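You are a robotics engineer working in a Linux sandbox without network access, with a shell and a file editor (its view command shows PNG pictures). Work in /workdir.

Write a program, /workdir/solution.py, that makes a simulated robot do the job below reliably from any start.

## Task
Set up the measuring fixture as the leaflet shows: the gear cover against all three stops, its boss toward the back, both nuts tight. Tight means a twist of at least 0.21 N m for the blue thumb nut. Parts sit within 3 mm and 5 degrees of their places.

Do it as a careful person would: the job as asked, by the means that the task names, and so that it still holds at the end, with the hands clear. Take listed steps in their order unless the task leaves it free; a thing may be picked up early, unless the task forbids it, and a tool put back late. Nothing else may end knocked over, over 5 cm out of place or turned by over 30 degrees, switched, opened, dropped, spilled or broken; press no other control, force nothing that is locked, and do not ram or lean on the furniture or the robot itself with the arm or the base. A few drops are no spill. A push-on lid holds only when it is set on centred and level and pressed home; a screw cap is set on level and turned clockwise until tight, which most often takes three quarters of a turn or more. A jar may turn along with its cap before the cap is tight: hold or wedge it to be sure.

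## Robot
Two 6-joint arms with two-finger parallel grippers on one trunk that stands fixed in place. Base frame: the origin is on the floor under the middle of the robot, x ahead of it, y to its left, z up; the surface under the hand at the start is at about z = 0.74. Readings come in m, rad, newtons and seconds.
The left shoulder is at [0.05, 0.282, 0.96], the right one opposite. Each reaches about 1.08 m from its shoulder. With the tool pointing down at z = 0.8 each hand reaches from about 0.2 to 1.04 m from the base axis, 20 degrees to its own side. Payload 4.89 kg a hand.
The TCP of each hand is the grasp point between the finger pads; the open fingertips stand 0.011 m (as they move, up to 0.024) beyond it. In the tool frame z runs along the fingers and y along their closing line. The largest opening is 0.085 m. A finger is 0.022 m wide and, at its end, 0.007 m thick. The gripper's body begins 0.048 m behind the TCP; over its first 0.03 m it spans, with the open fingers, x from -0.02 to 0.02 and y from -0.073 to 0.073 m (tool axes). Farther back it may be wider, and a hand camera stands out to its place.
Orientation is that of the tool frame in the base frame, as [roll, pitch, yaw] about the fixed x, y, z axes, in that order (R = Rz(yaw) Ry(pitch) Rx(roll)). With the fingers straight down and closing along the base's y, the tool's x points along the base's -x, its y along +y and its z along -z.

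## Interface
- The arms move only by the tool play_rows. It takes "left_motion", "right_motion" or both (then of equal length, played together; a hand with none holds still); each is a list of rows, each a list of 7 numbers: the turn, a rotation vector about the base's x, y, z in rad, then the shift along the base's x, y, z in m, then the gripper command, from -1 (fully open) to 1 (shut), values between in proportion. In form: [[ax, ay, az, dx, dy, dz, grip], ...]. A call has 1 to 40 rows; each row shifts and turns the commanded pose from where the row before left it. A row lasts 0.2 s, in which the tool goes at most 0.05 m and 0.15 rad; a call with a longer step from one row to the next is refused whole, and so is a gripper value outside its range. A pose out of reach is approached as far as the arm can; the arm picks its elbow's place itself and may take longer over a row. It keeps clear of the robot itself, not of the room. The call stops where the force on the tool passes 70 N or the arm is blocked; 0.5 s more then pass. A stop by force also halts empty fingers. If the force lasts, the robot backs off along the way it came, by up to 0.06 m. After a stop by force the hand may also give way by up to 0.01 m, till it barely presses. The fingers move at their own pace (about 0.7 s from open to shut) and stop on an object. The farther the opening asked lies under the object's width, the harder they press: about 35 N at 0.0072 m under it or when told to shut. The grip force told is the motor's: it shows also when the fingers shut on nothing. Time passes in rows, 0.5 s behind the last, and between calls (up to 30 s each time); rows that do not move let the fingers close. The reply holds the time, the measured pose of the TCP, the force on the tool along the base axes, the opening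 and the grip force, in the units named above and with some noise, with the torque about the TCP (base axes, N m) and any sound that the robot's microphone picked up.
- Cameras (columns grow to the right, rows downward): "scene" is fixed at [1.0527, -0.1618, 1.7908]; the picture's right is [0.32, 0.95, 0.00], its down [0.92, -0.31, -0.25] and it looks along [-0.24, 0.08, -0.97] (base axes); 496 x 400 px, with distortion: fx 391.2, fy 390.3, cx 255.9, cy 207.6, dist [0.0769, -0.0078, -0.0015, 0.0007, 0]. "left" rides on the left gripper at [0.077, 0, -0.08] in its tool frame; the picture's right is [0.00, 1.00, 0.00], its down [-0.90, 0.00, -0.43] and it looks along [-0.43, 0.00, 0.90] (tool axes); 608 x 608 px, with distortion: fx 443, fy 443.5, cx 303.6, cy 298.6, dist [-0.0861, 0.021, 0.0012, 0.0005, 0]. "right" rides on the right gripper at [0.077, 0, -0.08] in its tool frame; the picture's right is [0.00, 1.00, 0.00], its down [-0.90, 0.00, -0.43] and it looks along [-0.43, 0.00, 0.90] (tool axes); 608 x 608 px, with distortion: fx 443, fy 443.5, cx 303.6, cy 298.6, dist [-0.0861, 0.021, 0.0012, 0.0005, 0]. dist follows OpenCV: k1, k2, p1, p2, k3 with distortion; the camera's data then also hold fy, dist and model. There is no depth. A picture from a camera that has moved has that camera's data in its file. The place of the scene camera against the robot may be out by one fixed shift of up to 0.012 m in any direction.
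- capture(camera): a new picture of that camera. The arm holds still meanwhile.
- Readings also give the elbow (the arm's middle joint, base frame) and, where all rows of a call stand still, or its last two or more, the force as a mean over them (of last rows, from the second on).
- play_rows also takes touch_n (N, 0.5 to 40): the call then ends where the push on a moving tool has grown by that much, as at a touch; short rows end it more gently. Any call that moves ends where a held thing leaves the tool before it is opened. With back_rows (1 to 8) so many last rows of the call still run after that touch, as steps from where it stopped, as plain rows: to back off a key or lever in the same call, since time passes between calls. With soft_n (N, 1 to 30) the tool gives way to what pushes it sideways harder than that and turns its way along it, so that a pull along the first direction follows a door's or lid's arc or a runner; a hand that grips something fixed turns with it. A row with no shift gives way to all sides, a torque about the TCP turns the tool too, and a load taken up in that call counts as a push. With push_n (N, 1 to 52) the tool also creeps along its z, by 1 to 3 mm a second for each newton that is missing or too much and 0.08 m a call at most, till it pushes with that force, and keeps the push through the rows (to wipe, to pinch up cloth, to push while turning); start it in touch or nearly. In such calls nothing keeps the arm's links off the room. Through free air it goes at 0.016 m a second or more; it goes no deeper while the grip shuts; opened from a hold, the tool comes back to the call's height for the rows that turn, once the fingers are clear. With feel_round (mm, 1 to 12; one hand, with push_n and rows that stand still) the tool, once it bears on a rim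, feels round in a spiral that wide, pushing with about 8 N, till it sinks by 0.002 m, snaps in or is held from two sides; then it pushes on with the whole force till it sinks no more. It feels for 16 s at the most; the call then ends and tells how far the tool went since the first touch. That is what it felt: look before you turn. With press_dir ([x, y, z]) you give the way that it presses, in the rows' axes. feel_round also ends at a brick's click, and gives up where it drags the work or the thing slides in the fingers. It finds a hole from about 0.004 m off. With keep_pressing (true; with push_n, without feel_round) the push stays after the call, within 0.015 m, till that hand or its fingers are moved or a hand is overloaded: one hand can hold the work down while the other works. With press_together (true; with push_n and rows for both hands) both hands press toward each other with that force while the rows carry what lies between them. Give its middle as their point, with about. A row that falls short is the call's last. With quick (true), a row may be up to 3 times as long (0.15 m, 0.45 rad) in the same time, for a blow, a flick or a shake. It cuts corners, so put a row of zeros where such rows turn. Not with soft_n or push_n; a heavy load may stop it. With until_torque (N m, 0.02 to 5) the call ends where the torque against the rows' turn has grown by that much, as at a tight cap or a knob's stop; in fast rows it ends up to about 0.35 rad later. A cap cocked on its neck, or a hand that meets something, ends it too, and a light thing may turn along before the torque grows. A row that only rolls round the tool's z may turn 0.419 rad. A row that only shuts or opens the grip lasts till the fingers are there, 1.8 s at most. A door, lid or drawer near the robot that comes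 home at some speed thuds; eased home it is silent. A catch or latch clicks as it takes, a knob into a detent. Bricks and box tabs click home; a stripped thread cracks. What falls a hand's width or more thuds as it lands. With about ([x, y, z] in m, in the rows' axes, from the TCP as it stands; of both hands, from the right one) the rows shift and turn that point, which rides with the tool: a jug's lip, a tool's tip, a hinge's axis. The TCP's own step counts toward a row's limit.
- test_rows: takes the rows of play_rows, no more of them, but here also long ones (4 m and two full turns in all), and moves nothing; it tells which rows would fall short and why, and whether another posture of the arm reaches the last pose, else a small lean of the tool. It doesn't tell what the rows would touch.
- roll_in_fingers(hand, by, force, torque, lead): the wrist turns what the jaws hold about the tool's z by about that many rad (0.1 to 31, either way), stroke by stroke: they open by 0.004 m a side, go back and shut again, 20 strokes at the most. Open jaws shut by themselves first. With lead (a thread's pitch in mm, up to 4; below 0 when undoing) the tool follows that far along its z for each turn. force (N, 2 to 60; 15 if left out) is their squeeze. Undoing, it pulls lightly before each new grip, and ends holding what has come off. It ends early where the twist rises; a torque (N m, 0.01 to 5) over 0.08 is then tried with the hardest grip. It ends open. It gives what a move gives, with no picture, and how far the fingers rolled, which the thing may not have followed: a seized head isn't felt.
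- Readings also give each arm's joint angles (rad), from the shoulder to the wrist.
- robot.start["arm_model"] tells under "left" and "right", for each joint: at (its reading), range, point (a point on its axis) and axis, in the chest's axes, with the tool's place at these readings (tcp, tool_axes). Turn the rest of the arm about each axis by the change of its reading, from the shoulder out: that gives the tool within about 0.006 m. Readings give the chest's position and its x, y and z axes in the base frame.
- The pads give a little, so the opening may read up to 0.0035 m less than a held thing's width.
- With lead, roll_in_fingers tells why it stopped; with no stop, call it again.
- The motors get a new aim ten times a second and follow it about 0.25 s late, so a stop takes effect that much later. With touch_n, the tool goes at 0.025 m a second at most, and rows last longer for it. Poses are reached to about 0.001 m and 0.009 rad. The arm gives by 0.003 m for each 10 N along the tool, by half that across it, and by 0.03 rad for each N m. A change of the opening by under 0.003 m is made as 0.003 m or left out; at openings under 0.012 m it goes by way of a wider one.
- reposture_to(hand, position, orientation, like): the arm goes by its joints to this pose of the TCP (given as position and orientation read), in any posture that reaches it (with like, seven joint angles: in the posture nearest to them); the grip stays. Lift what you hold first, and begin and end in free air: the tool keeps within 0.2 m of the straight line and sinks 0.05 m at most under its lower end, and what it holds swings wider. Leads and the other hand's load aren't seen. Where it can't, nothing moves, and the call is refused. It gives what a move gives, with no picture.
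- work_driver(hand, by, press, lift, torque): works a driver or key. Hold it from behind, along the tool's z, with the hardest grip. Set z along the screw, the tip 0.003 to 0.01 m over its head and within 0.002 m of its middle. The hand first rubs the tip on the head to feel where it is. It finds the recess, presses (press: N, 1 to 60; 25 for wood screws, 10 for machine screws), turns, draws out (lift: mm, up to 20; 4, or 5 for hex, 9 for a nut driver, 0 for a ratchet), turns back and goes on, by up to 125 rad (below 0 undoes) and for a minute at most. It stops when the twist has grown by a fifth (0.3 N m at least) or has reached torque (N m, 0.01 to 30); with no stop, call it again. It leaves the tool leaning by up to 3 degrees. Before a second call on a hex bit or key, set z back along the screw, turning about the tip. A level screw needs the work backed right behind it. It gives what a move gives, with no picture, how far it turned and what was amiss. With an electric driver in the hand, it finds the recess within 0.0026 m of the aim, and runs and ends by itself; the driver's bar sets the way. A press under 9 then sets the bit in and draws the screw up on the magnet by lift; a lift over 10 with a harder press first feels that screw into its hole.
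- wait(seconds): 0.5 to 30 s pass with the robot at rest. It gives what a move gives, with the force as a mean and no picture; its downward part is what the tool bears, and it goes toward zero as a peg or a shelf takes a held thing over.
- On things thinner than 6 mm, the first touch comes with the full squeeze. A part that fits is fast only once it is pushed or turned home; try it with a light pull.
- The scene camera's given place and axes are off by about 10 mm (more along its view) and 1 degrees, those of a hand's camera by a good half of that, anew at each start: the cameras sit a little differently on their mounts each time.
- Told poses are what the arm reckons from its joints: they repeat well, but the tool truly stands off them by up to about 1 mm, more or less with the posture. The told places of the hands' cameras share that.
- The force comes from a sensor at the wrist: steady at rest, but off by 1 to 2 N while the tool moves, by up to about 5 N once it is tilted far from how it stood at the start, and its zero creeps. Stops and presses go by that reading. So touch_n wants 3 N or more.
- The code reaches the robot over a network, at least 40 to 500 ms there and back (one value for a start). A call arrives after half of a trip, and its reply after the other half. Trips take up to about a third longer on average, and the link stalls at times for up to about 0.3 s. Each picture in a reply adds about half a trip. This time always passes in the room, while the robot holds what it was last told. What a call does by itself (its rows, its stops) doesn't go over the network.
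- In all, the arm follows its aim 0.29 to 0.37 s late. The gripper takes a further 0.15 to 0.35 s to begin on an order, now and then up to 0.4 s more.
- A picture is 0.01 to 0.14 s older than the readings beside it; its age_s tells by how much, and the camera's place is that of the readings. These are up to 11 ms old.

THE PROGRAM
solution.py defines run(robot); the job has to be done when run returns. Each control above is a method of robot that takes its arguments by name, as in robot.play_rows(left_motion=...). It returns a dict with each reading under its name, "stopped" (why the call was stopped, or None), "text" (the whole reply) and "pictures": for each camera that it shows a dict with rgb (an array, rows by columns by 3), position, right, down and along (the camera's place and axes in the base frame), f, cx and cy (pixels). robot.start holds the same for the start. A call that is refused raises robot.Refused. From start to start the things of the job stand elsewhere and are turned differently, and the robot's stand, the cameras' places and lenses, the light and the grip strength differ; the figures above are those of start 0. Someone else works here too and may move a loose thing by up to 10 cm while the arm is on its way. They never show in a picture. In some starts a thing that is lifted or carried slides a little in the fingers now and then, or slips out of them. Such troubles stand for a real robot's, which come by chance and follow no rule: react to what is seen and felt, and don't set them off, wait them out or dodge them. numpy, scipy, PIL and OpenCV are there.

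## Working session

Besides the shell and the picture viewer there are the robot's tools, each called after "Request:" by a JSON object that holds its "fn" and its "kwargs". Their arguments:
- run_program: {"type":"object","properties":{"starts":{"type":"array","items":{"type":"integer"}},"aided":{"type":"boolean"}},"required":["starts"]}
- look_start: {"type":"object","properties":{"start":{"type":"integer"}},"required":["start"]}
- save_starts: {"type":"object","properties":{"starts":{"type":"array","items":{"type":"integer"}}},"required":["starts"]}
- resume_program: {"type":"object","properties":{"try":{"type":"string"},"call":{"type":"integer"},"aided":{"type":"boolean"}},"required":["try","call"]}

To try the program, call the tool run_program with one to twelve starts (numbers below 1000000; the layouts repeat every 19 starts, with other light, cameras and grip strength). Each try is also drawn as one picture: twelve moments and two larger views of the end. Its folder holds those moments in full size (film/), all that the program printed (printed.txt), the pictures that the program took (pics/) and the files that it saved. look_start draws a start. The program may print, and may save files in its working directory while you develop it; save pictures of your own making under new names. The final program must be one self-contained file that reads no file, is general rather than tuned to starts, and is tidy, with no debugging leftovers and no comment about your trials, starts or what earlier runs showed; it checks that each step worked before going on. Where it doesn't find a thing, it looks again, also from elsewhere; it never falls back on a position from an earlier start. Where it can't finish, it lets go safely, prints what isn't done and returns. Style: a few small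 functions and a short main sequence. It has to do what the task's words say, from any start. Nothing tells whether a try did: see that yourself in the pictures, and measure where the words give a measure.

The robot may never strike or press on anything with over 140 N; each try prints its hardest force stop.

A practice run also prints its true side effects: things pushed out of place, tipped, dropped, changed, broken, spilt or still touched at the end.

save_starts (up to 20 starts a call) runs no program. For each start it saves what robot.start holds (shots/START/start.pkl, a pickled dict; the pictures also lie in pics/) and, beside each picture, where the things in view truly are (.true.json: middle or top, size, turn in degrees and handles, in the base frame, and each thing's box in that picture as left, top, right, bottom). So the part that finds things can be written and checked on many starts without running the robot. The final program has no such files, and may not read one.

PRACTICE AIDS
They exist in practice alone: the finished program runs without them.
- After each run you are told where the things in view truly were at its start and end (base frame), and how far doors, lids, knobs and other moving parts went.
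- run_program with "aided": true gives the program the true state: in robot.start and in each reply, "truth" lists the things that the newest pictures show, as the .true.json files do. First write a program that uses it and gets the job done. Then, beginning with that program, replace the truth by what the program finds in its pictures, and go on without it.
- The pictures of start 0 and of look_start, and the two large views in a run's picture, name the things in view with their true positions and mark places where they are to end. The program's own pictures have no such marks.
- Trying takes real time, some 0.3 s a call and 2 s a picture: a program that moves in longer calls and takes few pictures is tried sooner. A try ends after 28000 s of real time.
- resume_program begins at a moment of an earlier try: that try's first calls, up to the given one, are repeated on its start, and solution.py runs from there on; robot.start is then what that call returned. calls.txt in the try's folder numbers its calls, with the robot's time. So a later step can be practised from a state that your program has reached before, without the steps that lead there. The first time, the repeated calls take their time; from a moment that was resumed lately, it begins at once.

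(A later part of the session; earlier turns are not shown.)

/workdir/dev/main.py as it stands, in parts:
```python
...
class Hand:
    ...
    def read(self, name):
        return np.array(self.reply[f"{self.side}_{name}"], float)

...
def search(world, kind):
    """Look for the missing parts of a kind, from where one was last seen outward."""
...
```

Request:
{"fn": "run_program", "kwargs": {"starts": [1,2,3,5,7,9,10,12,13,14,17,18], "aided": true}}

```text
start 1: the program ran to its end; ended at 691 s after 348 calls; force stops 0; side effects: none; picture: runs/012_start1/film.png
truly, at the start (base frame, m): short rest peg middle [0.779, -0.259, 0.755], turned -37.0 degrees; short rest peg middle [0.838, -0.034, 0.763], turned -34.0 degrees; short rest peg middle [0.71, -0.17, 0.755], turned 130.0 degrees; tall stop peg middle [0.83, -0.199, 0.76], turned -138.0 degrees; tall stop peg middle [0.714, -0.12, 0.761], turned -167.0 degrees; tall stop peg middle [0.91, -0.087, 0.756], turned 91.0 degrees; gear cover middle [0.809, 0.408, 0.762], turned 29.0 degrees; strap clamp middle [1.023, -0.174, 0.756], turned -143.0 degrees; strap clamp middle [1.008, -0.081, 0.756], turned -151.0 degrees; blue thumb nut middle [0.955, 0.3, 0.756], turned 90.0 degrees; blue thumb nut middle [0.955, 0.38, 0.756], turned 90.0 degrees; fixture leaflet middle [0.615, 0.18, 0.873], turned 90.0 degrees
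truly, at the end (base frame, m): tall stop peg middle [0.839, 0.08, 0.773], turned 119.0 degrees; tall stop peg middle [0.87, 0.05, 0.773], turned -99.0 degrees; tall stop peg middle [0.839, 0.14, 0.773], turned 153.0 degrees; gear cover middle [0.879, 0.105, 0.796], turned 90.0 degrees; strap clamp middle [0.9, 0.048, 0.784], turned 90.0 degrees; strap clamp middle [0.901, 0.172, 0.784], turned -90.0 degrees; blue thumb nut middle [0.9, 0.05, 0.812], turned 36.0 degrees; blue thumb nut middle [0.9, 0.17, 0.812], turned 35.0 degrees

start 2: the program ran to its end; ended at 784 s after 344 calls; force stops 0; side effects: none; picture: runs/012_start2/film.png
truly, at the start (base frame, m): short rest peg middle [0.833, -0.463, 0.755], turned -166.0 degrees; short rest peg middle [0.709, -0.063, 0.763], turned -16.0 degrees; short rest peg middle [0.874, -0.422, 0.763], turned 66.0 degrees; tall stop peg middle [0.643, -0.411, 0.748], turned -92.0 degrees; tall stop peg middle [0.701, -0.36, 0.756], turned 90.0 degrees; tall stop peg middle [0.73, -0.23, 0.769], turned -157.0 degrees; gear cover middle [0.81, 0.171, 0.762], turned -98.0 degrees; strap clamp middle [0.874, -0.364, 0.756], turned 162.0 degrees; strap clamp middle [0.991, -0.269, 0.753], turned -40.0 degrees; blue thumb nut middle [0.905, 0.1, 0.756], turned 90.0 degrees; blue thumb nut middle [0.905, 0.18, 0.756], turned 90.0 degrees; fixture leaflet middle [0.562, 0.027, 0.873], turned 90.0 degrees; grid plate middle [0.835, -0.09, 0.786], turned 90.0 degrees
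truly, at the end (base frame, m): tall stop peg middle [0.789, -0.12, 0.773], turned 63.0 degrees; tall stop peg middle [0.79, -0.059, 0.773], turned -81.0 degrees; tall stop peg middle [0.82, -0.15, 0.773], turned -153.0 degrees; gear cover middle [0.829, -0.094, 0.796], turned 90.0 degrees; strap clamp middle [0.851, -0.151, 0.784], turned 90.0 degrees; strap clamp middle [0.851, -0.028, 0.784], turned -90.0 degrees; blue thumb nut middle [0.85, -0.15, 0.812], turned 40.0 degrees; blue thumb nut middle [0.85, -0.03, 0.812], turned 59.0 degrees

start 3: the program ran to its end; ended at 257 s after 132 calls; force stops 0; side effects: none; picture: runs/012_start3/film.png
truly, at the start (base frame, m): short rest peg middle [0.666, -0.277, 0.756], turned 140.0 degrees; short rest peg middle [0.74, 0.202, 0.763], turned -29.0 degrees; short rest peg middle [0.661, -0.181, 0.763], turned 102.0 degrees; tall stop peg middle [0.749, -0.298, 0.769], turned -26.0 degrees; tall stop peg middle [0.68, -0.314, 0.761], turned 166.0 degrees; tall stop peg middle [0.69, 0.064, 0.769], turned 69.0 degrees; gear cover middle [0.686, 0.376, 0.762], turned -135.0 degrees; strap clamp middle [0.845, -0.1, 0.768], turned 15.0 degrees; strap clamp middle [0.974, -0.153, 0.751], turned -92.0 degrees; blue thumb nut middle [0.855, 0.25, 0.756], turned 90.0 degrees; blue thumb nut middle [0.855, 0.33, 0.756], turned 90.0 degrees; fixture leaflet middle [0.515, 0.13, 0.873], turned 90.0 degrees; grid plate middle [0.785, 0.06, 0.786], turned 90.0 degrees; fixture kit board middle [0.785, 0.06, 0.759], turned 90.0 degrees
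truly, at the end (base frame, m): tall stop peg middle [0.77, 0.0, 0.773], turned -27.0 degrees; tall stop peg middle [0.74, 0.09, 0.773], turned 166.0 degrees; tall stop peg middle [0.74, 0.03, 0.773], turned 68.0 degrees; gear cover middle [0.793, 0.056, 0.796], turned 89.0 degrees; strap clamp middle [0.845, -0.1, 0.768], turned 15.0 degrees; strap clamp middle [0.974, -0.153, 0.751], turned -92.0 degrees; blue thumb nut middle [0.855, 0.25, 0.756], turned 90.0 degrees; blue thumb nut middle [0.855, 0.33, 0.756], turned 90.0 degrees; grid plate middle [0.785, 0.06, 0.786], turned 90.0 degrees; fixture kit board middle [0.785, 0.06, 0.759], turned 90.0 degrees; fixture leaflet middle [0.515, 0.13, 0.873], turned 90.0 degrees
^^^^^^^^^^^^^^^^^^^^^^^^^^^^^^^^^^
  File "solution.py", line 1209, in seat_cover
    check(world, hand, cover)
    ~~~~~^^^^^^^^^^^^^^^^^^^^
  File "solution.py", line 1057, in check
    raise Mishap(f"the {part.kind.name} is not where it was")
<run_path>.Mishap: the gear cover is not where it was

start 5: the program ran to its end; ended at 118 s after 55 calls; force stops 0; side effects: none; picture: runs/012_start5/film.png
truly, at the start (base frame, m): short rest peg middle [0.712, -0.365, 0.763], turned -149.0 degrees; short rest peg middle [0.593, -0.218, 0.748], turned -90.0 degrees; short rest peg middle [0.805, -0.33, 0.763], turned 115.0 degrees; tall stop peg middle [0.766, -0.43, 0.748], turned -1.0 degrees; tall stop peg middle [0.639, -0.338, 0.769], turned -25.0 degrees; tall stop peg middle [0.739, -0.187, 0.756], turned -71.0 degrees; gear cover middle [0.744, 0.262, 0.762], turned -180.0 degrees; strap clamp middle [0.891, -0.373, 0.756], turned 54.0 degrees; strap clamp middle [0.927, -0.196, 0.753], turned 11.0 degrees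; blue thumb nut middle [0.855, 0.15, 0.756], turned 90.0 degrees; blue thumb nut middle [0.855, 0.23, 0.756], turned 90.0 degrees; fixture leaflet middle [0.515, 0.03, 0.873], turned 90.0 degrees; grid plate middle [0.785, -0.04, 0.786], turned 90.0 degrees
truly, at the end (base frame, m): short rest peg middle [0.8, -0.01, 0.767], turned -161.0 degrees; short rest peg middle [0.593, -0.218, 0.748], turned -90.0 degrees; short rest peg middle [0.8, -0.07, 0.767], turned -154.0 degrees; tall stop peg middle [0.766, -0.43, 0.748], turned -1.0 degrees; tall stop peg middle [0.639, -0.338, 0.769], turned -25.0 degrees; tall stop peg middle [0.739, -0.187, 0.756], turned -71.0 degrees; gear cover middle [0.744, 0.262, 0.762], turned -180.0 degrees; strap clamp middle [0.891, -0.373, 0.756], turned 54.0 degrees; strap clamp middle [0.927, -0.196, 0.753], turned 11.0 degrees; blue thumb nut middle [0.855, 0.15, 0.756], turned 90.0 degrees; blue thumb nut middle [0.855, 0.23, 0.756], turned 90.0 degrees; grid plate middle [0.785, -0.04, 0.786], turned 90.0 degrees; fixture kit board middle [0.785, -0.04, 0.759], turned 90.0 degrees; fixture leaflet middle [0.515, 0.03, 0.873], turned 90.0 degrees
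      ~~~~~~^^^^^^^
  File "solution.py", line 1315, in set_up
    bring(world, REST, frame(hole(name)), 4)
    ~~~~~^^^^^^^^^^^^^^^^^^^^^^^^^^^^^^^^^^^
  File "solution.py", line 1308, in bring
    raise Mishap(f"a {kind.name} is not in its place")
<run_path>.Mishap: a rest peg is not in its place

start 7: the program ran to its end; ended at 685 s after 344 calls; force stops 0; side effects: none; picture: runs/012_start7/film.png
truly, at the start (base frame, m): short rest peg middle [0.742, -0.225, 0.763], turned -51.0 degrees; short rest peg middle [0.668, -0.062, 0.763], turned 48.0 degrees; short rest peg middle [0.777, -0.322, 0.763], turned 2.0 degrees; tall stop peg middle [0.809, -0.279, 0.756], turned -94.0 degrees; tall stop peg middle [0.797, -0.141, 0.769], turned 22.0 degrees; tall stop peg middle [0.594, -0.159, 0.748], turned 88.0 degrees; gear cover middle [0.729, 0.342, 0.762], turned -139.0 degrees; strap clamp middle [0.925, -0.283, 0.756], turned 90.0 degrees; strap clamp middle [0.953, -0.217, 0.753], turned 0.0 degrees; blue thumb nut middle [0.855, 0.2, 0.756], turned 90.0 degrees; blue thumb nut middle [0.855, 0.28, 0.756], turned 90.0 degrees; fixture leaflet middle [0.515, 0.08, 0.873], turned 90.0 degrees; grid plate middle [0.785, 0.01, 0.786], turned 90.0 degrees; fixture kit board middle [0.785, 0.01, 0.759], turned 90.0 degrees
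truly, at the end (base frame, m): tall stop peg middle [0.739, -0.02, 0.773], turned -117.0 degrees; tall stop peg middle [0.77, -0.05, 0.773], turned 19.0 degrees; tall stop peg middle [0.739, 0.04, 0.773], turned -89.0 degrees; gear cover middle [0.779, 0.006, 0.796], turned 90.0 degrees; strap clamp middle [0.8, -0.051, 0.784], turned 90.0 degrees; strap clamp middle [0.799, 0.072, 0.784], turned -90.0 degrees; blue thumb nut middle [0.8, -0.05, 0.812], turned 69.0 degrees; blue thumb nut middle [0.8, 0.07, 0.812], turned 54.0 degrees

start 9: the program ran to its end; ended at 644 s after 313 calls; force stops 0; side effects: none; picture: runs/012_start9/film.png
truly, at the start (base frame, m): short rest peg middle [0.652, -0.236, 0.763], turned -58.0 degrees; short rest peg middle [0.694, 0.081, 0.763], turned 172.0 degrees; short rest peg middle [0.729, -0.304, 0.755], turned 124.0 degrees; tall stop peg middle [0.693, -0.286, 0.769], turned 119.0 degrees; tall stop peg middle [0.797, -0.194, 0.769], turned -57.0 degrees; tall stop peg middle [0.663, -0.062, 0.769], turned 6.0 degrees; gear cover middle [0.723, 0.335, 0.762], turned 51.0 degrees; strap clamp middle [0.972, -0.277, 0.748], turned 65.0 degrees; strap clamp middle [0.885, -0.138, 0.756], turned -179.0 degrees; blue thumb nut middle [0.855, 0.25, 0.756], turned 90.0 degrees; blue thumb nut middle [0.855, 0.33, 0.756], turned 90.0 degrees; fixture leaflet middle [0.515, 0.13, 0.873], turned 90.0 degrees; grid plate middle [0.785, 0.06, 0.786], turned 90.0 degrees; fixture kit board middle [0.785, 0.06, 0.759], turned 90.0 degrees
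truly, at the end (base frame, m): tall stop peg middle [0.77, 0.0, 0.773], turned 117.0 degrees; tall stop peg middle [0.74, 0.09, 0.773], turned -61.0 degrees; tall stop peg middle [0.739, 0.03, 0.773], turned 9.0 degrees; gear cover middle [0.779, 0.055, 0.796], turned 90.0 degrees; strap clamp middle [0.8, 0.122, 0.784], turned -89.0 degrees; strap clamp middle [0.801, -0.001, 0.784], turned 90.0 degrees; blue thumb nut middle [0.8, 0.0, 0.812], turned 59.0 degrees; blue thumb nut middle [0.8, 0.12, 0.812], turned 57.0 degrees

start 10: the program ran to its end; ended at 642 s after 303 calls; force stops 0; side effects: none; picture: runs/012_start10/film.png
truly, at the start (base frame, m): short rest peg middle [0.643, -0.243, 0.763], turned -152.0 degrees; short rest peg middle [0.603, -0.098, 0.755], turned -56.0 degrees; short rest peg middle [0.695, -0.264, 0.755], turned 14.0 degrees; tall stop peg middle [0.776, -0.244, 0.769], turned 132.0 degrees; tall stop peg middle [0.791, -0.152, 0.769], turned 81.0 degrees; tall stop peg middle [0.688, 0.089, 0.769], turned 104.0 degrees; gear cover middle [0.692, 0.351, 0.762], turned 52.0 degrees; strap clamp middle [0.867, -0.194, 0.756], turned -79.0 degrees; strap clamp middle [0.925, -0.104, 0.756], turned -120.0 degrees; blue thumb nut middle [0.855, 0.3, 0.756], turned 90.0 degrees; blue thumb nut middle [0.783, 0.429, 0.756], turned -104.0 degrees; fixture leaflet middle [0.515, 0.18, 0.873], turned 90.0 degrees; grid plate middle [0.785, 0.11, 0.786], turned 90.0 degrees; fixture kit board middle [0.785, 0.11, 0.759], turned 90.0 degrees
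truly, at the end (base frame, m): tall stop peg middle [0.739, 0.08, 0.773], turned 135.0 degrees; tall stop peg middle [0.739, 0.14, 0.773], turned 81.0 degrees; tall stop peg middle [0.77, 0.05, 0.773], turned 99.0 degrees; gear cover middle [0.779, 0.105, 0.796], turned 90.0 degrees; strap clamp middle [0.8, 0.049, 0.784], turned 90.0 degrees; strap clamp middle [0.8, 0.172, 0.784], turned -90.0 degrees; blue thumb nut middle [0.8, 0.05, 0.812], turned 47.0 degrees; blue thumb nut middle [0.8, 0.17, 0.812], turned -148.0 degrees

start 12: the program ran to its end; ended at 832 s after 381 calls; force stops 0; side effects: none; picture: runs/012_start12/film.png
truly, at the start (base frame, m): short rest peg middle [0.76, -0.246, 0.763], turned 117.0 degrees; short rest peg middle [0.754, 0.123, 0.763], turned -167.0 degrees; short rest peg middle [0.721, -0.141, 0.755], turned 88.0 degrees; tall stop peg middle [0.84, -0.231, 0.769], turned 52.0 degrees; tall stop peg middle [0.73, -0.201, 0.769], turned 96.0 degrees; tall stop peg middle [0.741, 0.075, 0.769], turned -112.0 degrees; gear cover middle [0.778, 0.423, 0.762], turned -124.0 degrees; strap clamp middle [1.002, -0.283, 0.751], turned 14.0 degrees; strap clamp middle [1.07, -0.057, 0.753], turned -28.0 degrees; blue thumb nut middle [0.955, 0.3, 0.756], turned 90.0 degrees; blue thumb nut middle [0.955, 0.38, 0.756], turned 90.0 degrees; fixture leaflet middle [0.605, 0.204, 0.873], turned 90.0 degrees
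truly, at the end (base frame, m): tall stop peg middle [0.839, 0.14, 0.773], turned 63.0 degrees; tall stop peg middle [0.839, 0.08, 0.773], turned 99.0 degrees; tall stop peg middle [0.87, 0.05, 0.773], turned -99.0 degrees; gear cover middle [0.879, 0.105, 0.796], turned 90.0 degrees; strap clamp middle [0.9, 0.172, 0.784], turned -90.0 degrees; strap clamp middle [0.9, 0.048, 0.784], turned 89.0 degrees; blue thumb nut middle [0.9, 0.05, 0.812], turned 61.0 degrees; blue thumb nut middle [0.9, 0.17, 0.812], turned 54.0 degrees; fixture leaflet middle [0.605, 0.204, 0.873], turned 90.0 degrees

start 13: the program ran to its end; ended at 626 s after 299 calls; force stops 0; side effects: none; picture: runs/012_start13/film.png
truly, at the start (base frame, m): short rest peg middle [0.797, -0.243, 0.763], turned -141.0 degrees; short rest peg middle [0.674, 0.023, 0.763], turned -90.0 degrees; short rest peg middle [0.722, -0.244, 0.763], turned 7.0 degrees; tall stop peg middle [0.808, -0.209, 0.769], turned 114.0 degrees; tall stop peg middle [0.73, -0.316, 0.769], turned 58.0 degrees; tall stop peg middle [0.605, -0.209, 0.761], turned -147.0 degrees; gear cover middle [0.75, 0.234, 0.762], turned 58.0 degrees; strap clamp middle [0.963, -0.259, 0.753], turned -3.0 degrees; strap clamp middle [0.961, -0.341, 0.748], turned 52.0 degrees; blue thumb nut middle [0.855, 0.2, 0.756], turned 90.0 degrees; blue thumb nut middle [0.855, 0.28, 0.756], turned 90.0 degrees; fixture leaflet middle [0.515, 0.08, 0.873], turned 90.0 degrees; grid plate middle [0.785, 0.01, 0.786], turned 90.0 degrees; fixture kit board middle [0.785, 0.01, 0.759], turned 90.0 degrees
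truly, at the end (base frame, m): tall stop peg middle [0.74, -0.019, 0.773], turned 117.0 degrees; tall stop peg middle [0.77, -0.05, 0.773], turned 63.0 degrees; tall stop peg middle [0.74, 0.04, 0.773], turned -153.0 degrees; gear cover middle [0.779, 0.006, 0.796], turned 90.0 degrees; strap clamp middle [0.8, 0.073, 0.784], turned -90.0 degrees; strap clamp middle [0.801, -0.051, 0.784], turned 93.0 degrees; blue thumb nut middle [0.8, -0.05, 0.812], turned 46.0 degrees; blue thumb nut middle [0.8, 0.07, 0.812], turned 46.0 degrees

start 14: the program ran to its end; ended at 707 s after 313 calls; force stops 0; side effects: none; picture: runs/012_start14/film.png
truly, at the start (base frame, m): short rest peg middle [0.821, -0.26, 0.763], turned -101.0 degrees; short rest peg middle [0.695, -0.115, 0.763], turned -10.0 degrees; short rest peg middle [0.66, -0.332, 0.763], turned -173.0 degrees; tall stop peg middle [0.721, -0.248, 0.769], turned -115.0 degrees; tall stop peg middle [0.649, -0.284, 0.769], turned -59.0 degrees; tall stop peg middle [0.689, 0.063, 0.769], turned -145.0 degrees; gear cover middle [0.693, 0.256, 0.762], turned 90.0 degrees; strap clamp middle [0.946, -0.266, 0.752], turned 118.0 degrees; strap clamp middle [0.898, -0.147, 0.756], turned -150.0 degrees; blue thumb nut middle [0.855, 0.2, 0.756], turned 90.0 degrees; blue thumb nut middle [0.855, 0.28, 0.756], turned 90.0 degrees; fixture leaflet middle [0.515, 0.08, 0.873], turned 90.0 degrees; grid plate middle [0.785, 0.01, 0.786], turned 90.0 degrees; fixture kit board middle [0.785, 0.01, 0.759], turned 90.0 degrees
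truly, at the end (base frame, m): tall stop peg middle [0.739, 0.04, 0.773], turned -117.0 degrees; tall stop peg middle [0.77, -0.05, 0.773], turned -63.0 degrees; tall stop peg middle [0.739, -0.02, 0.773], turned -135.0 degrees; gear cover middle [0.779, 0.006, 0.796], turned 90.0 degrees; strap clamp middle [0.801, 0.072, 0.784], turned -90.0 degrees; strap clamp middle [0.801, -0.051, 0.784], turned 90.0 degrees; blue thumb nut middle [0.8, -0.05, 0.812], turned 45.0 degrees; blue thumb nut middle [0.8, 0.07, 0.812], turned 40.0 degrees

start 17: the program ran to its end; ended at 369 s after 166 calls; force stops 0; side effects: none; picture: runs/012_start17/film.png
truly, at the start (base frame, m): short rest peg middle [0.74, -0.202, 0.763], turned 126.0 degrees; short rest peg middle [0.788, 0.017, 0.763], turned 136.0 degrees; short rest peg middle [0.918, -0.223, 0.763], turned 170.0 degrees; tall stop peg middle [0.689, -0.289, 0.748], turned 89.0 degrees; tall stop peg middle [0.906, -0.287, 0.769], turned -153.0 degrees; tall stop peg middle [0.754, -0.077, 0.756], turned -126.0 degrees; gear cover middle [0.786, 0.3, 0.762], turned 45.0 degrees; strap clamp middle [1.041, -0.305, 0.753], turned -65.0 degrees; strap clamp middle [1.029, -0.121, 0.756], turned -63.0 degrees; blue thumb nut middle [0.955, 0.25, 0.756], turned 90.0 degrees; blue thumb nut middle [0.877, 0.376, 0.756], turned -95.0 degrees; fixture leaflet middle [0.615, 0.13, 0.873], turned 90.0 degrees
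truly, at the end (base frame, m): tall stop peg middle [0.839, 0.03, 0.774], turned -145.0 degrees; tall stop peg middle [0.87, 0.0, 0.773], turned -151.0 degrees; gear cover middle [0.878, 0.056, 0.796], turned 90.0 degrees; strap clamp middle [1.041, -0.305, 0.753], turned -65.0 degrees; strap clamp middle [1.029, -0.121, 0.756], turned -63.0 degrees; blue thumb nut middle [0.955, 0.25, 0.756], turned 90.0 degrees; blue thumb nut middle [0.877, 0.376, 0.756], turned -95.0 degrees; grid plate middle [0.885, 0.06, 0.786], turned 90.0 degrees; fixture kit board middle [0.885, 0.06, 0.759], turned 90.0 degrees; fixture leaflet middle [0.607, 0.13, 0.873], turned 91.0 degrees
^^^^^^^^^^^^^^^^^^^^^^^^^^^^^^^^^^
  File "solution.py", line 1209, in seat_cover
    check(world, hand, cover)
    ~~~~~^^^^^^^^^^^^^^^^^^^^
  File "solution.py", line 1057, in check
    raise Mishap(f"the {part.kind.name} is not where it was")
<run_path>.Mishap: the gear cover is not where it was

start 18: the program ran to its end; ended at 844 s after 451 calls; force stops 0; side effects: none; picture: runs/012_start18/film.png
truly, at the start (base frame, m): short rest peg middle [0.819, -0.311, 0.763], turned -17.0 degrees; short rest peg middle [0.665, -0.204, 0.763], turned -40.0 degrees; short rest peg middle [0.824, -0.237, 0.763], turned -11.0 degrees; tall stop peg middle [0.646, -0.263, 0.769], turned 134.0 degrees; tall stop peg middle [0.728, -0.361, 0.761], turned 69.0 degrees; tall stop peg middle [0.674, -0.08, 0.769], turned 153.0 degrees; gear cover middle [0.745, 0.309, 0.762], turned 72.0 degrees; strap clamp middle [0.936, -0.235, 0.756], turned 96.0 degrees; strap clamp middle [0.893, -0.391, 0.748], turned -62.0 degrees; blue thumb nut middle [0.855, 0.2, 0.756], turned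 90.0 degrees; blue thumb nut middle [0.855, 0.28, 0.756], turned 90.0 degrees; fixture leaflet middle [0.513, 0.097, 0.873], turned 90.0 degrees; grid plate middle [0.785, 0.01, 0.786], turned 90.0 degrees; fixture kit board middle [0.785, 0.01, 0.759], turned 90.0 degrees
truly, at the end (base frame, m): short rest peg middle [0.771, 0.01, 0.779], turned -147.0 degrees; short rest peg middle [0.8, -0.02, 0.767], turned -94.0 degrees; short rest peg middle [0.8, 0.04, 0.767], turned 79.0 degrees; tall stop peg middle [0.77, -0.05, 0.773], turned 134.0 degrees; tall stop peg middle [0.74, -0.02, 0.773], turned 74.0 degrees; tall stop peg middle [0.74, 0.04, 0.773], turned 158.0 degrees; gear cover middle [0.739, 0.212, 0.762], turned 85.0 degrees; strap clamp middle [0.936, -0.235, 0.756], turned 96.0 degrees; strap clamp middle [0.893, -0.391, 0.748], turned -62.0 degrees; blue thumb nut middle [0.855, 0.2, 0.756], turned 90.0 degrees; blue thumb nut middle [0.855, 0.28, 0.756], turned 90.0 degrees; grid plate middle [0.785, 0.01, 0.786], turned 90.0 degrees; fixture leaflet middle [0.513, 0.097, 0.873], turned 90.0 degrees; fixture kit board middle [0.785, 0.01, 0.759], turned 90.0 degrees
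orld, bring(world, COVER, frame((-3, -2.5, 18), np.pi / 2 * Z), 4))
                      ~~~~~^^^^^^^^^^^^^^^^^^^^^^^^^^^^^^^^^^^^^^^^^^^^^^^^^^^^^^^
  File "solution.py", line 1308, in bring
    raise Mishap(f"a {kind.name} is not in its place")
<run_path>.Mishap: a gear cover is not in its place
```

```bash
cd /workdir; for i in 1 2 7 9 10 12 13 14; do python3 - $i <<'EOF'
import sys,re
T=open(f'runs/012_start{sys.argv[1]}/trace.txt').read()
for blk in T.split('\nstroke ')[1:]:
    head=blk.split('\n')[0]; g=re.search(r'grip ([\d.]+)',blk)
    tr=re.findall(r'turned ([\d.]+) \((\S+), (\S+)\) (\w+)',blk)
    print(sys.argv[1],head[:32],'grip',g and g[1],'last',tr[-1:], 'early stops',[t[0] for t in tr[:-1] if t[3]=='True'])
    S=re.findall(r'NUT (step|start|until \S+ \w+ \d+) (\d+) (\S+) (\S+) \((\S+),',blk)
    y0=float(S[0][4])
    print('    ',' '.join((f'[{s[0][6:]}]' if s[0][0]=='u' else '')+f'{(y0-float(s[4])+180)%360-180:.0f}:{s[2]}' for s in S))
EOF
done
```

```text
1 left 5.94 [-0.  0. -1.] grip 43.2 last [('37.73', '74.0', '0.812', 'True')] early stops []
     0:0.0 0:0.09 4:0.17 9:0.2 15:0.26 20:0.29 25:0.35 30:0.42 33:0.39 34:0.34 35:0.22 35:0.03 35:0.3 36:0.43 37:0.36 37:0.27 38:0.14 38:0.25 39:0.53
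1 left 2.64 [ 0.17  0.21 -0.96] grip 42.9 last [('37.62', '85.0', '0.812', 'True')] early stops []
     0:-0.02 [0.22 True 2]12:-0.14 [0.28 True 2]25:-0.06 [0.34 True 3]35:-0.23 [0.4 True 3]38:-0.23 [0.5 True 4]44:-0.17 [0.7 False 14]49:0.19
2 right 5.94 [-0. -0. -1.] grip 26.8 last [('37.95', '91.0', '0.812', 'True')] early stops []
     0:-0.01 6:0.12 11:0.16 12:0.12 12:0.02 13:0.16 18:0.22 23:0.28 27:0.32 28:0.22 29:0.12 29:0.06 29:0.15 30:0.3 31:0.26 32:0.2 32:0.12 32:0.1 33:0.28
2 right 5.94 [-0.  0. -1.] grip 26.7 last [('37.84', '83.0', '0.812', 'True')] early stops []
     0:0.01 [0.22 True 3]21:-0.1 [0.28 True 2]27:-0.23 [0.34 True 4]34:-0.13 [0.4 False 14]40:0.23 [0.5 False 14]42:0.11 [0.7 False 14]45:0.02
7 left 5.94 [-0.  0. -1.] grip 33.0 last [('37.95', '90.0', '0.812', 'True')] early stops []
     0:0.01 6:0.14 12:0.16 16:0.16 17:0.1 17:0.06 19:0.2 24:0.24 29:0.3 32:0.3 33:0.22 33:0.12 33:-0.02 34:0.2 35:0.27 35:0.22 36:0.15 36:0.06 36:0.2
7 left 5.83 [-0.  0. -1.] grip 32.8 last [('37.95', '99.0', '0.812', 'True')] early stops []
     0:0.04 [0.22 True 1]13:-0.17 [0.28 True 2]16:-0.22 [0.34 True 2]21:-0.24 [0.4 True 4]25:-0.05 [0.5 False 14]28:0.32 [0.7 False 14]30:0.29
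9 left 5.83 [-0.  0. -1.] grip 23.6 last [('37.95', '82.0', '0.812', 'True')] early stops []
     0:0.02 6:0.18 12:0.22 15:0.22 16:0.2 17:0.14 17:0.06 18:0.22 21:0.32 22:0.2 22:0.16 23:0.12 23:0.11 23:0.28 24:0.24 25:0.2 25:0.12 25:0.08 26:0.26
9 left 5.94 [-0.  0. -1.] grip 23.8 last [('37.84', '88.0', '0.812', 'True')] early stops []
     0:-0.01 [0.22 True 3]4:-0.15 [0.28 True 4]15:-0.13 [0.34 True 1]20:-0.02 [0.4 False 14]24:0.11 [0.5 False 14]26:0.15 [0.7 False 14]29:0.15
10 left 5.94 [-0.  0. -1.] grip 32.0 last [('38.06', '-124.0', '0.812', 'True')] early stops []
     0:0.03 6:0.21 12:0.28 17:0.31 19:0.3 19:0.2 20:0.13 20:0.05 20:0.26 21:0.29 22:0.22 22:0.15 22:0.02 23:0.31 24:0.29 25:0.22 25:0.16 25:0.07 25:0.23
10 left 5.83 [-0.  0. -1.] grip 32.5 last [('37.95', '74.0', '0.812', 'True')] early stops []
     0:0.01 [0.22 True 1]9:-0.21 [0.28 True 1]14:-0.19 [0.34 True 2]19:-0.26 [0.4 True 3]21:-0.11 [0.5 False 14]26:0.29 [0.7 False 14]29:0.34
12 left 5.94 [-0.  0. -1.] grip 26.0 last [('37.84', '96.0', '0.812', 'True')] early stops []
     0:0.0 6:0.09 12:0.13 18:0.13 22:0.12 23:0.1 23:0.08 26:0.2 31:0.25 36:0.27 38:0.25 39:0.2 40:0.13 40:0.08 40:0.21 41:0.26 42:0.2 42:0.17 42:0.03
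12 left 2.64 [ 0.17  0.21 -0.96] grip 26.0 last [('37.51', '96.0', '0.812', 'True')] early stops []
     0:-0.01 [0.22 True 2]12:-0.19 [0.28 True 4]21:-0.12 [0.34 True 10]26:0.0 [0.4 False 14]30:0.16 [0.5 False 14]32:0.05 [0.7 False 14]35:0.13
13 left 5.94 [-0.  0. -1.] grip 26.2 last [('37.84', '88.0', '0.812', 'True')] early stops []
     0:-0.01 6:0.12 12:0.14 18:0.16 24:0.2 25:0.16 26:0.12 26:0.15 29:0.24 34:0.26 38:0.3 39:0.24 40:0.18 40:0.12 40:0.16 41:0.3 42:0.24 42:0.2 42:0.14
13 left 5.83 [-0.  0. -1.] grip 26.0 last [('37.95', '68.0', '0.812', 'True')] early stops []
     0:0.01 [0.22 True 0]5:-0.24 [0.28 True 1]8:-0.23 [0.34 True 2]14:-0.24 [0.4 True 2]16:-0.03 [0.5 False 14]19:0.2 [0.7 False 14]22:0.23
14 left 5.94 [-0.  0. -1.] grip 44.1 last [('37.84', '94.0', '0.812', 'True')] early stops []
     0:0.01 6:0.09 12:0.11 18:0.18 21:0.14 21:0.08 24:0.22 30:0.25 35:0.29 40:0.36 45:0.41 49:0.4 50:0.28 50:0.2 50:0.08 50:0.36 52:0.45 53:0.41 54:0.28
14 left 5.83 [-0.  0. -1.] grip 43.3 last [('37.73', '79.0', '0.812', 'True')] early stops []
     0:-0.02 [0.22 True 0]2:-0.17 [0.28 True 1]5:-0.19 [0.34 True 2]17:-0.15 [0.4 True 1]22:-0.28 [0.5 True 3]29:-0.15 [0.7 False 14]35:0.39
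```

```bash
cd /workdir; ls; ls dev dev/src; wc -l dev/src/*; cat dev/src/p1_base.py dev/src/p2_view.py
```

```text
dev
pics
runs
shots
solution.py
start0
dev:
a.png
b.png
base.py
build.py
c.png
cal0.py
cal1.py
cal_cam.pkl
cal_tcp.pkl
col.py
exp_full.py
exp_nut.py
exp_survey.py
hooks.py
lib.py
m1.py
m2.py
m3.py
main.py
meas.py
mont.py
src
t0.png
t1.png
t_cal.py
t_dry.py
t_held0.py
t_leaf.py
t_pics.py
t_plan.py
t_scene.py
t_scene2.py
t_see.py
t_show.py
t_why.py
worlds.pkl

dev/src:
p1_base.py
p2_view.py
p3_kinds.py
p4_see.py
p5_arm.py
p6_world.py
p7_plan.py
p8_act.py
p9_main.py
  138 dev/src/p1_base.py
  160 dev/src/p2_view.py
  137 dev/src/p3_kinds.py
  185 dev/src/p4_see.py
  180 dev/src/p5_arm.py
  144 dev/src/p6_world.py
  100 dev/src/p7_plan.py
  240 dev/src/p8_act.py
   47 dev/src/p9_main.py
 1331 total
"""Set up the measuring fixture: rests, stops, gear cover, strap clamps, thumb nuts.

Lengths are in millimetres and angles in radians. A frame is a 4 x 4 matrix.
"""
from collections import namedtuple
from dataclasses import dataclass, field

import cv2
import numpy as np
from numpy.linalg import inv, norm
from scipy.optimize import least_squares
from scipy.spatial.transform import Rotation

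RESTS, STOPS, STUDS = ("B3", "B5", "C4"), ("C2", "D3", "D5"), ("B2", "B6")
TABLE_Z = 740.0
PLATE_Z = TABLE_Z + 24


class Mishap(Exception):
    """A step went otherwise than planned; it may be tried again."""


# ---------------------------------------------------------------- frames and solids

X, Y, Z = np.eye(3)
Solid = namedtuple("Solid", "frame half round")


def frame(place=(0, 0, 0), turn=(0, 0, 0)):
    """One frame, or an array of them, from places and rotation vectors."""
    place, turn = np.broadcast_arrays(place, turn)
    result = np.tile(np.eye(4), place.shape[:-1] + (1, 1))
    result[..., :3, :3] = Rotation.from_rotvec(np.array(turn).reshape(-1, 3)).as_matrix().reshape(*turn.shape, 3)
    result[..., :3, 3] = place
    return result


def turned(axis, angle):
    return frame(turn=np.multiply.outer(angle, axis))


def shifted(frames, by):
    return frame(by) @ frames


def apply(frames, points):
    return points @ frames[..., :3, :3].swapaxes(-1, -2) + frames[..., None, :3, 3]


def turn_between(a, b):
    return Rotation.from_matrix(b[:3, :3] @ a[:3, :3].T).as_rotvec()


def aligning(a, b):
    """The shortest turn that takes direction a to direction b."""
    axis = np.cross(a, b)
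    return unit(axis) * np.arctan2(norm(axis), np.dot(a, b))


def unit(vectors):
    return vectors / (norm(vectors, axis=-1, keepdims=True) + 1e-9)


def circle(count):
    return np.arange(count) * 2 * np.pi / count


def box(low, high):
    return Solid(frame(np.add(low, high) / 2), np.subtract(high, low) / 2, False)


def drum(radius, bottom, top, x=0, y=0):
    return box((x - radius, y - radius, bottom), (x + radius, y + radius, top))._replace(round=True)


def placed(where, solids):
    return [solid._replace(frame=where @ solid.frame) for solid in solids]


def corners(solid):
    """Points whose convex hull is the solid; drums have bevelled rims."""
    if not solid.round:
        signs = np.array([(i, j, k) for i in (-1, 1) for j in (-1, 1) for k in (-1, 1)])
        return apply(solid.frame, signs * solid.half)
    radius, _, half = solid.half
    rims = [(radius - 0.8, half), (radius, half - 0.8), (radius, 0.8 - half), (radius - 0.8, -half)]
    points = [(r * np.cos(a), r * np.sin(a), z) for r, z in rims for a in circle(32)]
    return apply(solid.frame, np.array(points))


def gaps(balls, solids, horizon=10):
    """The gap, up to the horizon, between each ball (x, y, z, radius) and the nearest solid."""
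    flat = balls.reshape(-1, 4)
    result = np.full(len(flat), float(horizon))
    low, high = (flat[:, :3] - flat[:, 3:]).T.copy(), (flat[:, :3] + flat[:, 3:]).T.copy()
    for solid in solids:
        middle, span = solid.frame[:3, 3:], np.abs(solid.frame[:3, :3]) @ solid.half[:, None] + horizon
        near = np.flatnonzero(((low < middle + span) & (high > middle - span)).all(0))
        local = np.abs((flat[near, :3] - middle.T) @ solid.frame[:3, :3])
        if solid.round:
            local[:, 0], local[:, 1] = np.hypot(local[:, 0], local[:, 1]), 0
        over = local - solid.half
        gap = norm(np.maximum(over, 0), axis=1) + np.minimum(over.max(1), 0) - flat[near, 3]
        result[near] = np.minimum(result[near], gap)
    return result.reshape(balls.shape[:-1])


def hidden(eye, points, solids):
    """Which points have the bounding box of a solid between them and the eye."""
    if not solids:
        return np.zeros(len(points), bool)
    local = apply(inv([solid.frame for solid in solids]), np.vstack([eye, points]))
    half = np.array([solid.half for solid in solids])[:, None]
    start, run = local[:, :1], local[:, 1:] - local[:, :1] + 1e-9
    near, far = (-half - start) / run, (half - start) / run
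    enter, leave = np.minimum(near, far).max(2), np.maximum(near, far).min(2)
    return ((enter < leave) & (leave > 0) & ((1 - enter) * norm(run, axis=2) > 2.5)).any(0)


# ---------------------------------------------------------------- the kit, in the plate's frame

def hole(name):
    return np.array([45.0 - 30 * "ABCD".index(name[0]), 30.0 * (int(name[1]) - 4), 0])


HOLES = np.array([hole(r + c) for r in "ABCD" for c in "1234567" if r + c not in STUDS])
RACK_HOLES = np.array([(x, y, -2.0) for x in (-90, -20) for y in (-290, -235, -180)])
BLOCKS = np.array([(75.0, -148, 14), (75.0, -248, 14)])
BOARD_Z = -16
KIT = [
    box((-900, -900, -100), (900, 900, TABLE_Z - PLATE_Z)),
    box((-160, -360, -24), (160, 360, BOARD_Z)),
    box((-68, -110, BOARD_Z), (68, 110, 0)),
    *[drum(4, 0, 60, *hole(name)[:2]) for name in STUDS],
    *[box((x - 14, -315, BOARD_Z), (x + 14, -155, -2)) for x in (-90, -20)],
    *[box((x - 14, y - 10, BOARD_Z), (x + 14, y + 10, z)) for x, y, z in BLOCKS],
]
LEAFLET_WIDTH, LEAFLET_DEPTH, LEAFLET_RIDGE = 420, 193, np.array([-152.0, 0, 263])


# ---------------------------------------------------------------- cameras

CAMERA_MOUNT = frame((77, 0, -80), -np.arcsin(0.43) * Y) @ turned(Z, np.pi / 2)


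class View:
    """One picture with its lens and the place of its camera."""

    def __init__(self, picture, hand=None):
        axes = np.array([picture["right"], picture["down"], picture["along"]]).T
        self.told = frame(np.multiply(picture["position"], 1000), Rotation.from_matrix(axes).as_rotvec())
        self.camera = self.told @ hand.mount if hand else self.told
        self.hand, self.opening = hand, hand.opening() if hand else None
        self.focus = np.array([picture["f"], picture["fy"]])
        self.centre = np.array([picture["cx"], picture["cy"]])
        self.dist = np.array(picture["dist"], float)
        self.rgb = np.asarray(picture["rgb"], np.float32)
        self.grey = self.rgb.mean(2)
        self.holes, self.maps = (np.zeros((0, 3)), np.zeros((0, 2))), {}

    @property
    def eye(self):
        return self.camera[:3, 3]

    @property
    def tool(self):
        return self.camera @ inv(CAMERA_MOUNT @ self.hand.mount)

    def project(self, points, camera=None):
        camera = self.camera if camera is None else camera
        local = (points - camera[:3, 3]) @ camera[:3, :3]
        u, v = np.moveaxis(np.clip(local[..., :2] / np.maximum(local[..., 2:], 1), -1.5, 1.5), -1, 0)
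        k1, k2, p1, p2 = self.dist[:4]
        r = u * u + v * v
        radial = 1 + k1 * r + k2 * r * r + 2 * (p1 * v + p2 * u)
        return np.stack([u * radial + p2 * r, v * radial + p1 * r], -1) * self.focus + self.centre

    def ray(self, pixel):
        flat = np.reshape((pixel - self.centre) / self.focus, (1, 1, 2))
        return unit(self.camera[:3, :3] @ np.append(cv2.undistortPoints(flat, np.eye(3), self.dist), 1))

    def ground(self, pixel, z):
        ray = self.ray(pixel)
        return self.eye + ray * (z - self.eye[2]) / ray[2]

    def inside(self, pixels, margin=2):
        return ((pixels > margin) & (pixels < np.subtract(self.grey.shape[::-1], margin + 1))).all(-1)


def sample(image, pixels):
    """Image values at a two-dimensional array of pixel places."""
    return cv2.remap(image, pixels.astype(np.float32), None, cv2.INTER_LINEAR, borderMode=cv2.BORDER_REPLICATE)


def grid(xs, ys):
    return np.stack(np.meshgrid(xs, ys, [0.0], indexing="ij"), -1)[:, :, 0]


# ---------------------------------------------------------------- the plate and the leaflet

def find_plate(view, guess, reach, swing):
    """Match the plate's pattern of holes within reach and swing of a guess; None if it isn't there."""
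    def detail(image):
        return cv2.GaussianBlur(image, None, 1.0) - cv2.GaussianBlur(image, None, 4.0)

    near = grid(np.arange(-100, 101, 2), np.arange(-140, 141, 2))
    wide = grid(np.arange(-100 - reach, 101 + reach, 2), np.arange(-140 - reach, 141 + reach, 2))
    seen = detail(np.log(sample(view.grey, view.project(apply(guess, wide))) + 60))
    best = (0.3, None)
    for angle in np.arange(-swing, swing + 0.01, 0.025):
        points = near @ turned(Z, angle)[:3, :3]
        on_plate = (np.abs(points[..., :2]) < (68, 110)).all(-1)
        in_hole = norm(points[:, :, None] - HOLES, axis=-1).min(-1) < 4.2
        pattern = detail((0.3 * on_plate - 1.0 * in_hole).astype(np.float32))
        _, score, _, (j, i) = cv2.minMaxLoc(cv2.matchTemplate(seen, pattern, cv2.TM_CCOEFF_NORMED))
        if score > best[0]:
            best = (score, guess @ frame((2 * i - reach, 2 * j - reach, 0), angle * Z))
    return best[1]


def find_holes(view, plate):
    """The empty holes that show in a close view: their places on the plate, and their pixels."""
    patch = grid(np.arange(-7, 7.1, 0.5), np.arange(-7, 7.1, 0.5)).reshape(-1, 3)
    radius = norm(patch, axis=1)
    middles = HOLES.copy()
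    for _ in range(3):
        pixels = view.project(apply(plate, middles[:, None] + patch))
        grey = sample(view.grey, pixels)
        rim = grey[:, (radius > 5.5) & (radius < 6.5)]
        bright = np.median(rim, axis=1, keepdims=True) + 1
        dark = np.clip((0.85 - grey / bright) / 0.4, 0, 1) * (radius < 6)
        middles += dark @ patch / (dark.sum(1, keepdims=True) + 1e-6)
    good = ((np.abs(dark.sum(1) / 4 / (np.pi * 16) - 1.05) < 0.25) & (rim.min(1) > 0.7 * bright[:, 0])
            & view.inside(pixels).all(1) & (norm(middles - HOLES, axis=1) < 5))
    return HOLES[good], view.project(apply(plate, middles[good]))


def hole_errors(view, plate, camera):
    places, pixels = view.holes
    return view.project(apply(plate, places), camera) - pixels


def tie_to_holes(view, plate):
    """Correct the place of a view's camera by the plate's holes, where these show."""
    def camera(x):
        return view.camera @ frame(x[:3], 0.003 * x[3:])

    view.holes = find_holes(view, plate)
    if len(view.holes[0]) >= 3:
        view.camera = camera(least_squares(lambda x: np.r_[x, 2 * hole_errors(view, plate, camera(x)).ravel()],
                                           np.zeros(6), loss="soft_l1").x)


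def calibrate(views, plate, hands):
    """Fit the plate's frame and the mount of each hand's camera to the holes seen. Returns the plate.

    A miss common to all holes of one view counts little: the arm stands a little off its told pose.
    """
    def unpack(x):
        mounts = {hand: frame(8 * m[:3], 0.015 * m[3:]) for hand, m in zip(hands, x[4:].reshape(-1, 6))}
        return plate @ frame(15 * x[:3], 0.03 * x[3] * Z), mounts

    def errors(x):
        fitted, mounts = unpack(x)
        misses = [hole_errors(v, fitted, v.told @ mounts[v.hand]) for v in views if len(v.holes[0])]
        return np.concatenate([x] + [3 * (m - 0.92 * m.mean(0)).ravel() for m in misses])

    plate, mounts = unpack(least_squares(errors, np.zeros(4 + 6 * len(hands)), loss="soft_l1").x)
    for hand in hands:
        hand.mount = mounts[hand]
    for view in views:
        view.camera = view.told @ view.hand.mount
    return plate


def find_leaflet(views, guess, reach, step, swing):
    """The frame of the printed page's foot, by the bright rim of that page, within reach and swing of a guess."""
    share = np.linspace(0.03, 0.97, 20)[:, None]
    side, slope = LEAFLET_WIDTH / 2 * Y, LEAFLET_RIDGE
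    foot = side * (2 * share - 1)
    rim = np.vstack([foot, foot + slope, share * slope + side, share * slope - side])
    inward = np.repeat([unit(slope), -unit(slope), -Y, Y], len(share), axis=0) * step

    def contrast(view, frames):
        points = apply(guess, rim)
        shown = view.inside(view.project(points), 30) & ~hidden(view.eye, points, fingers(view))
        inner, outer = (sample(view.rgb.min(2), view.project(apply(frames, rim + s * inward))) for s in (0.8, -1.2))
        return (np.clip(inner - outer, -30, 30) + 0.06 * step * inner) @ (shown | (view.hand is None))

    offsets = grid(*[np.arange(-r, r + 1, step) for r in reach]).reshape(-1, 3)
    frames = [shifted(guess @ turned(Z, a), offsets) for a in np.arange(-swing, swing + 0.001, step / 200)]
    return np.concatenate(frames)[np.concatenate([sum(contrast(v, f) for v in views) for f in frames]).argmax()]


def leaflet_solids(where, margin):
    pages = [(foot, LEAFLET_RIDGE - foot) for foot in (0 * X, -LEAFLET_DEPTH * X)]
    return [Solid(where @ frame(foot + slope / 2, np.arctan2(slope[0], slope[2]) * Y),
                  np.array([4, LEAFLET_WIDTH, norm(slope)]) / 2 + margin, False) for foot, slope in pages]
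```

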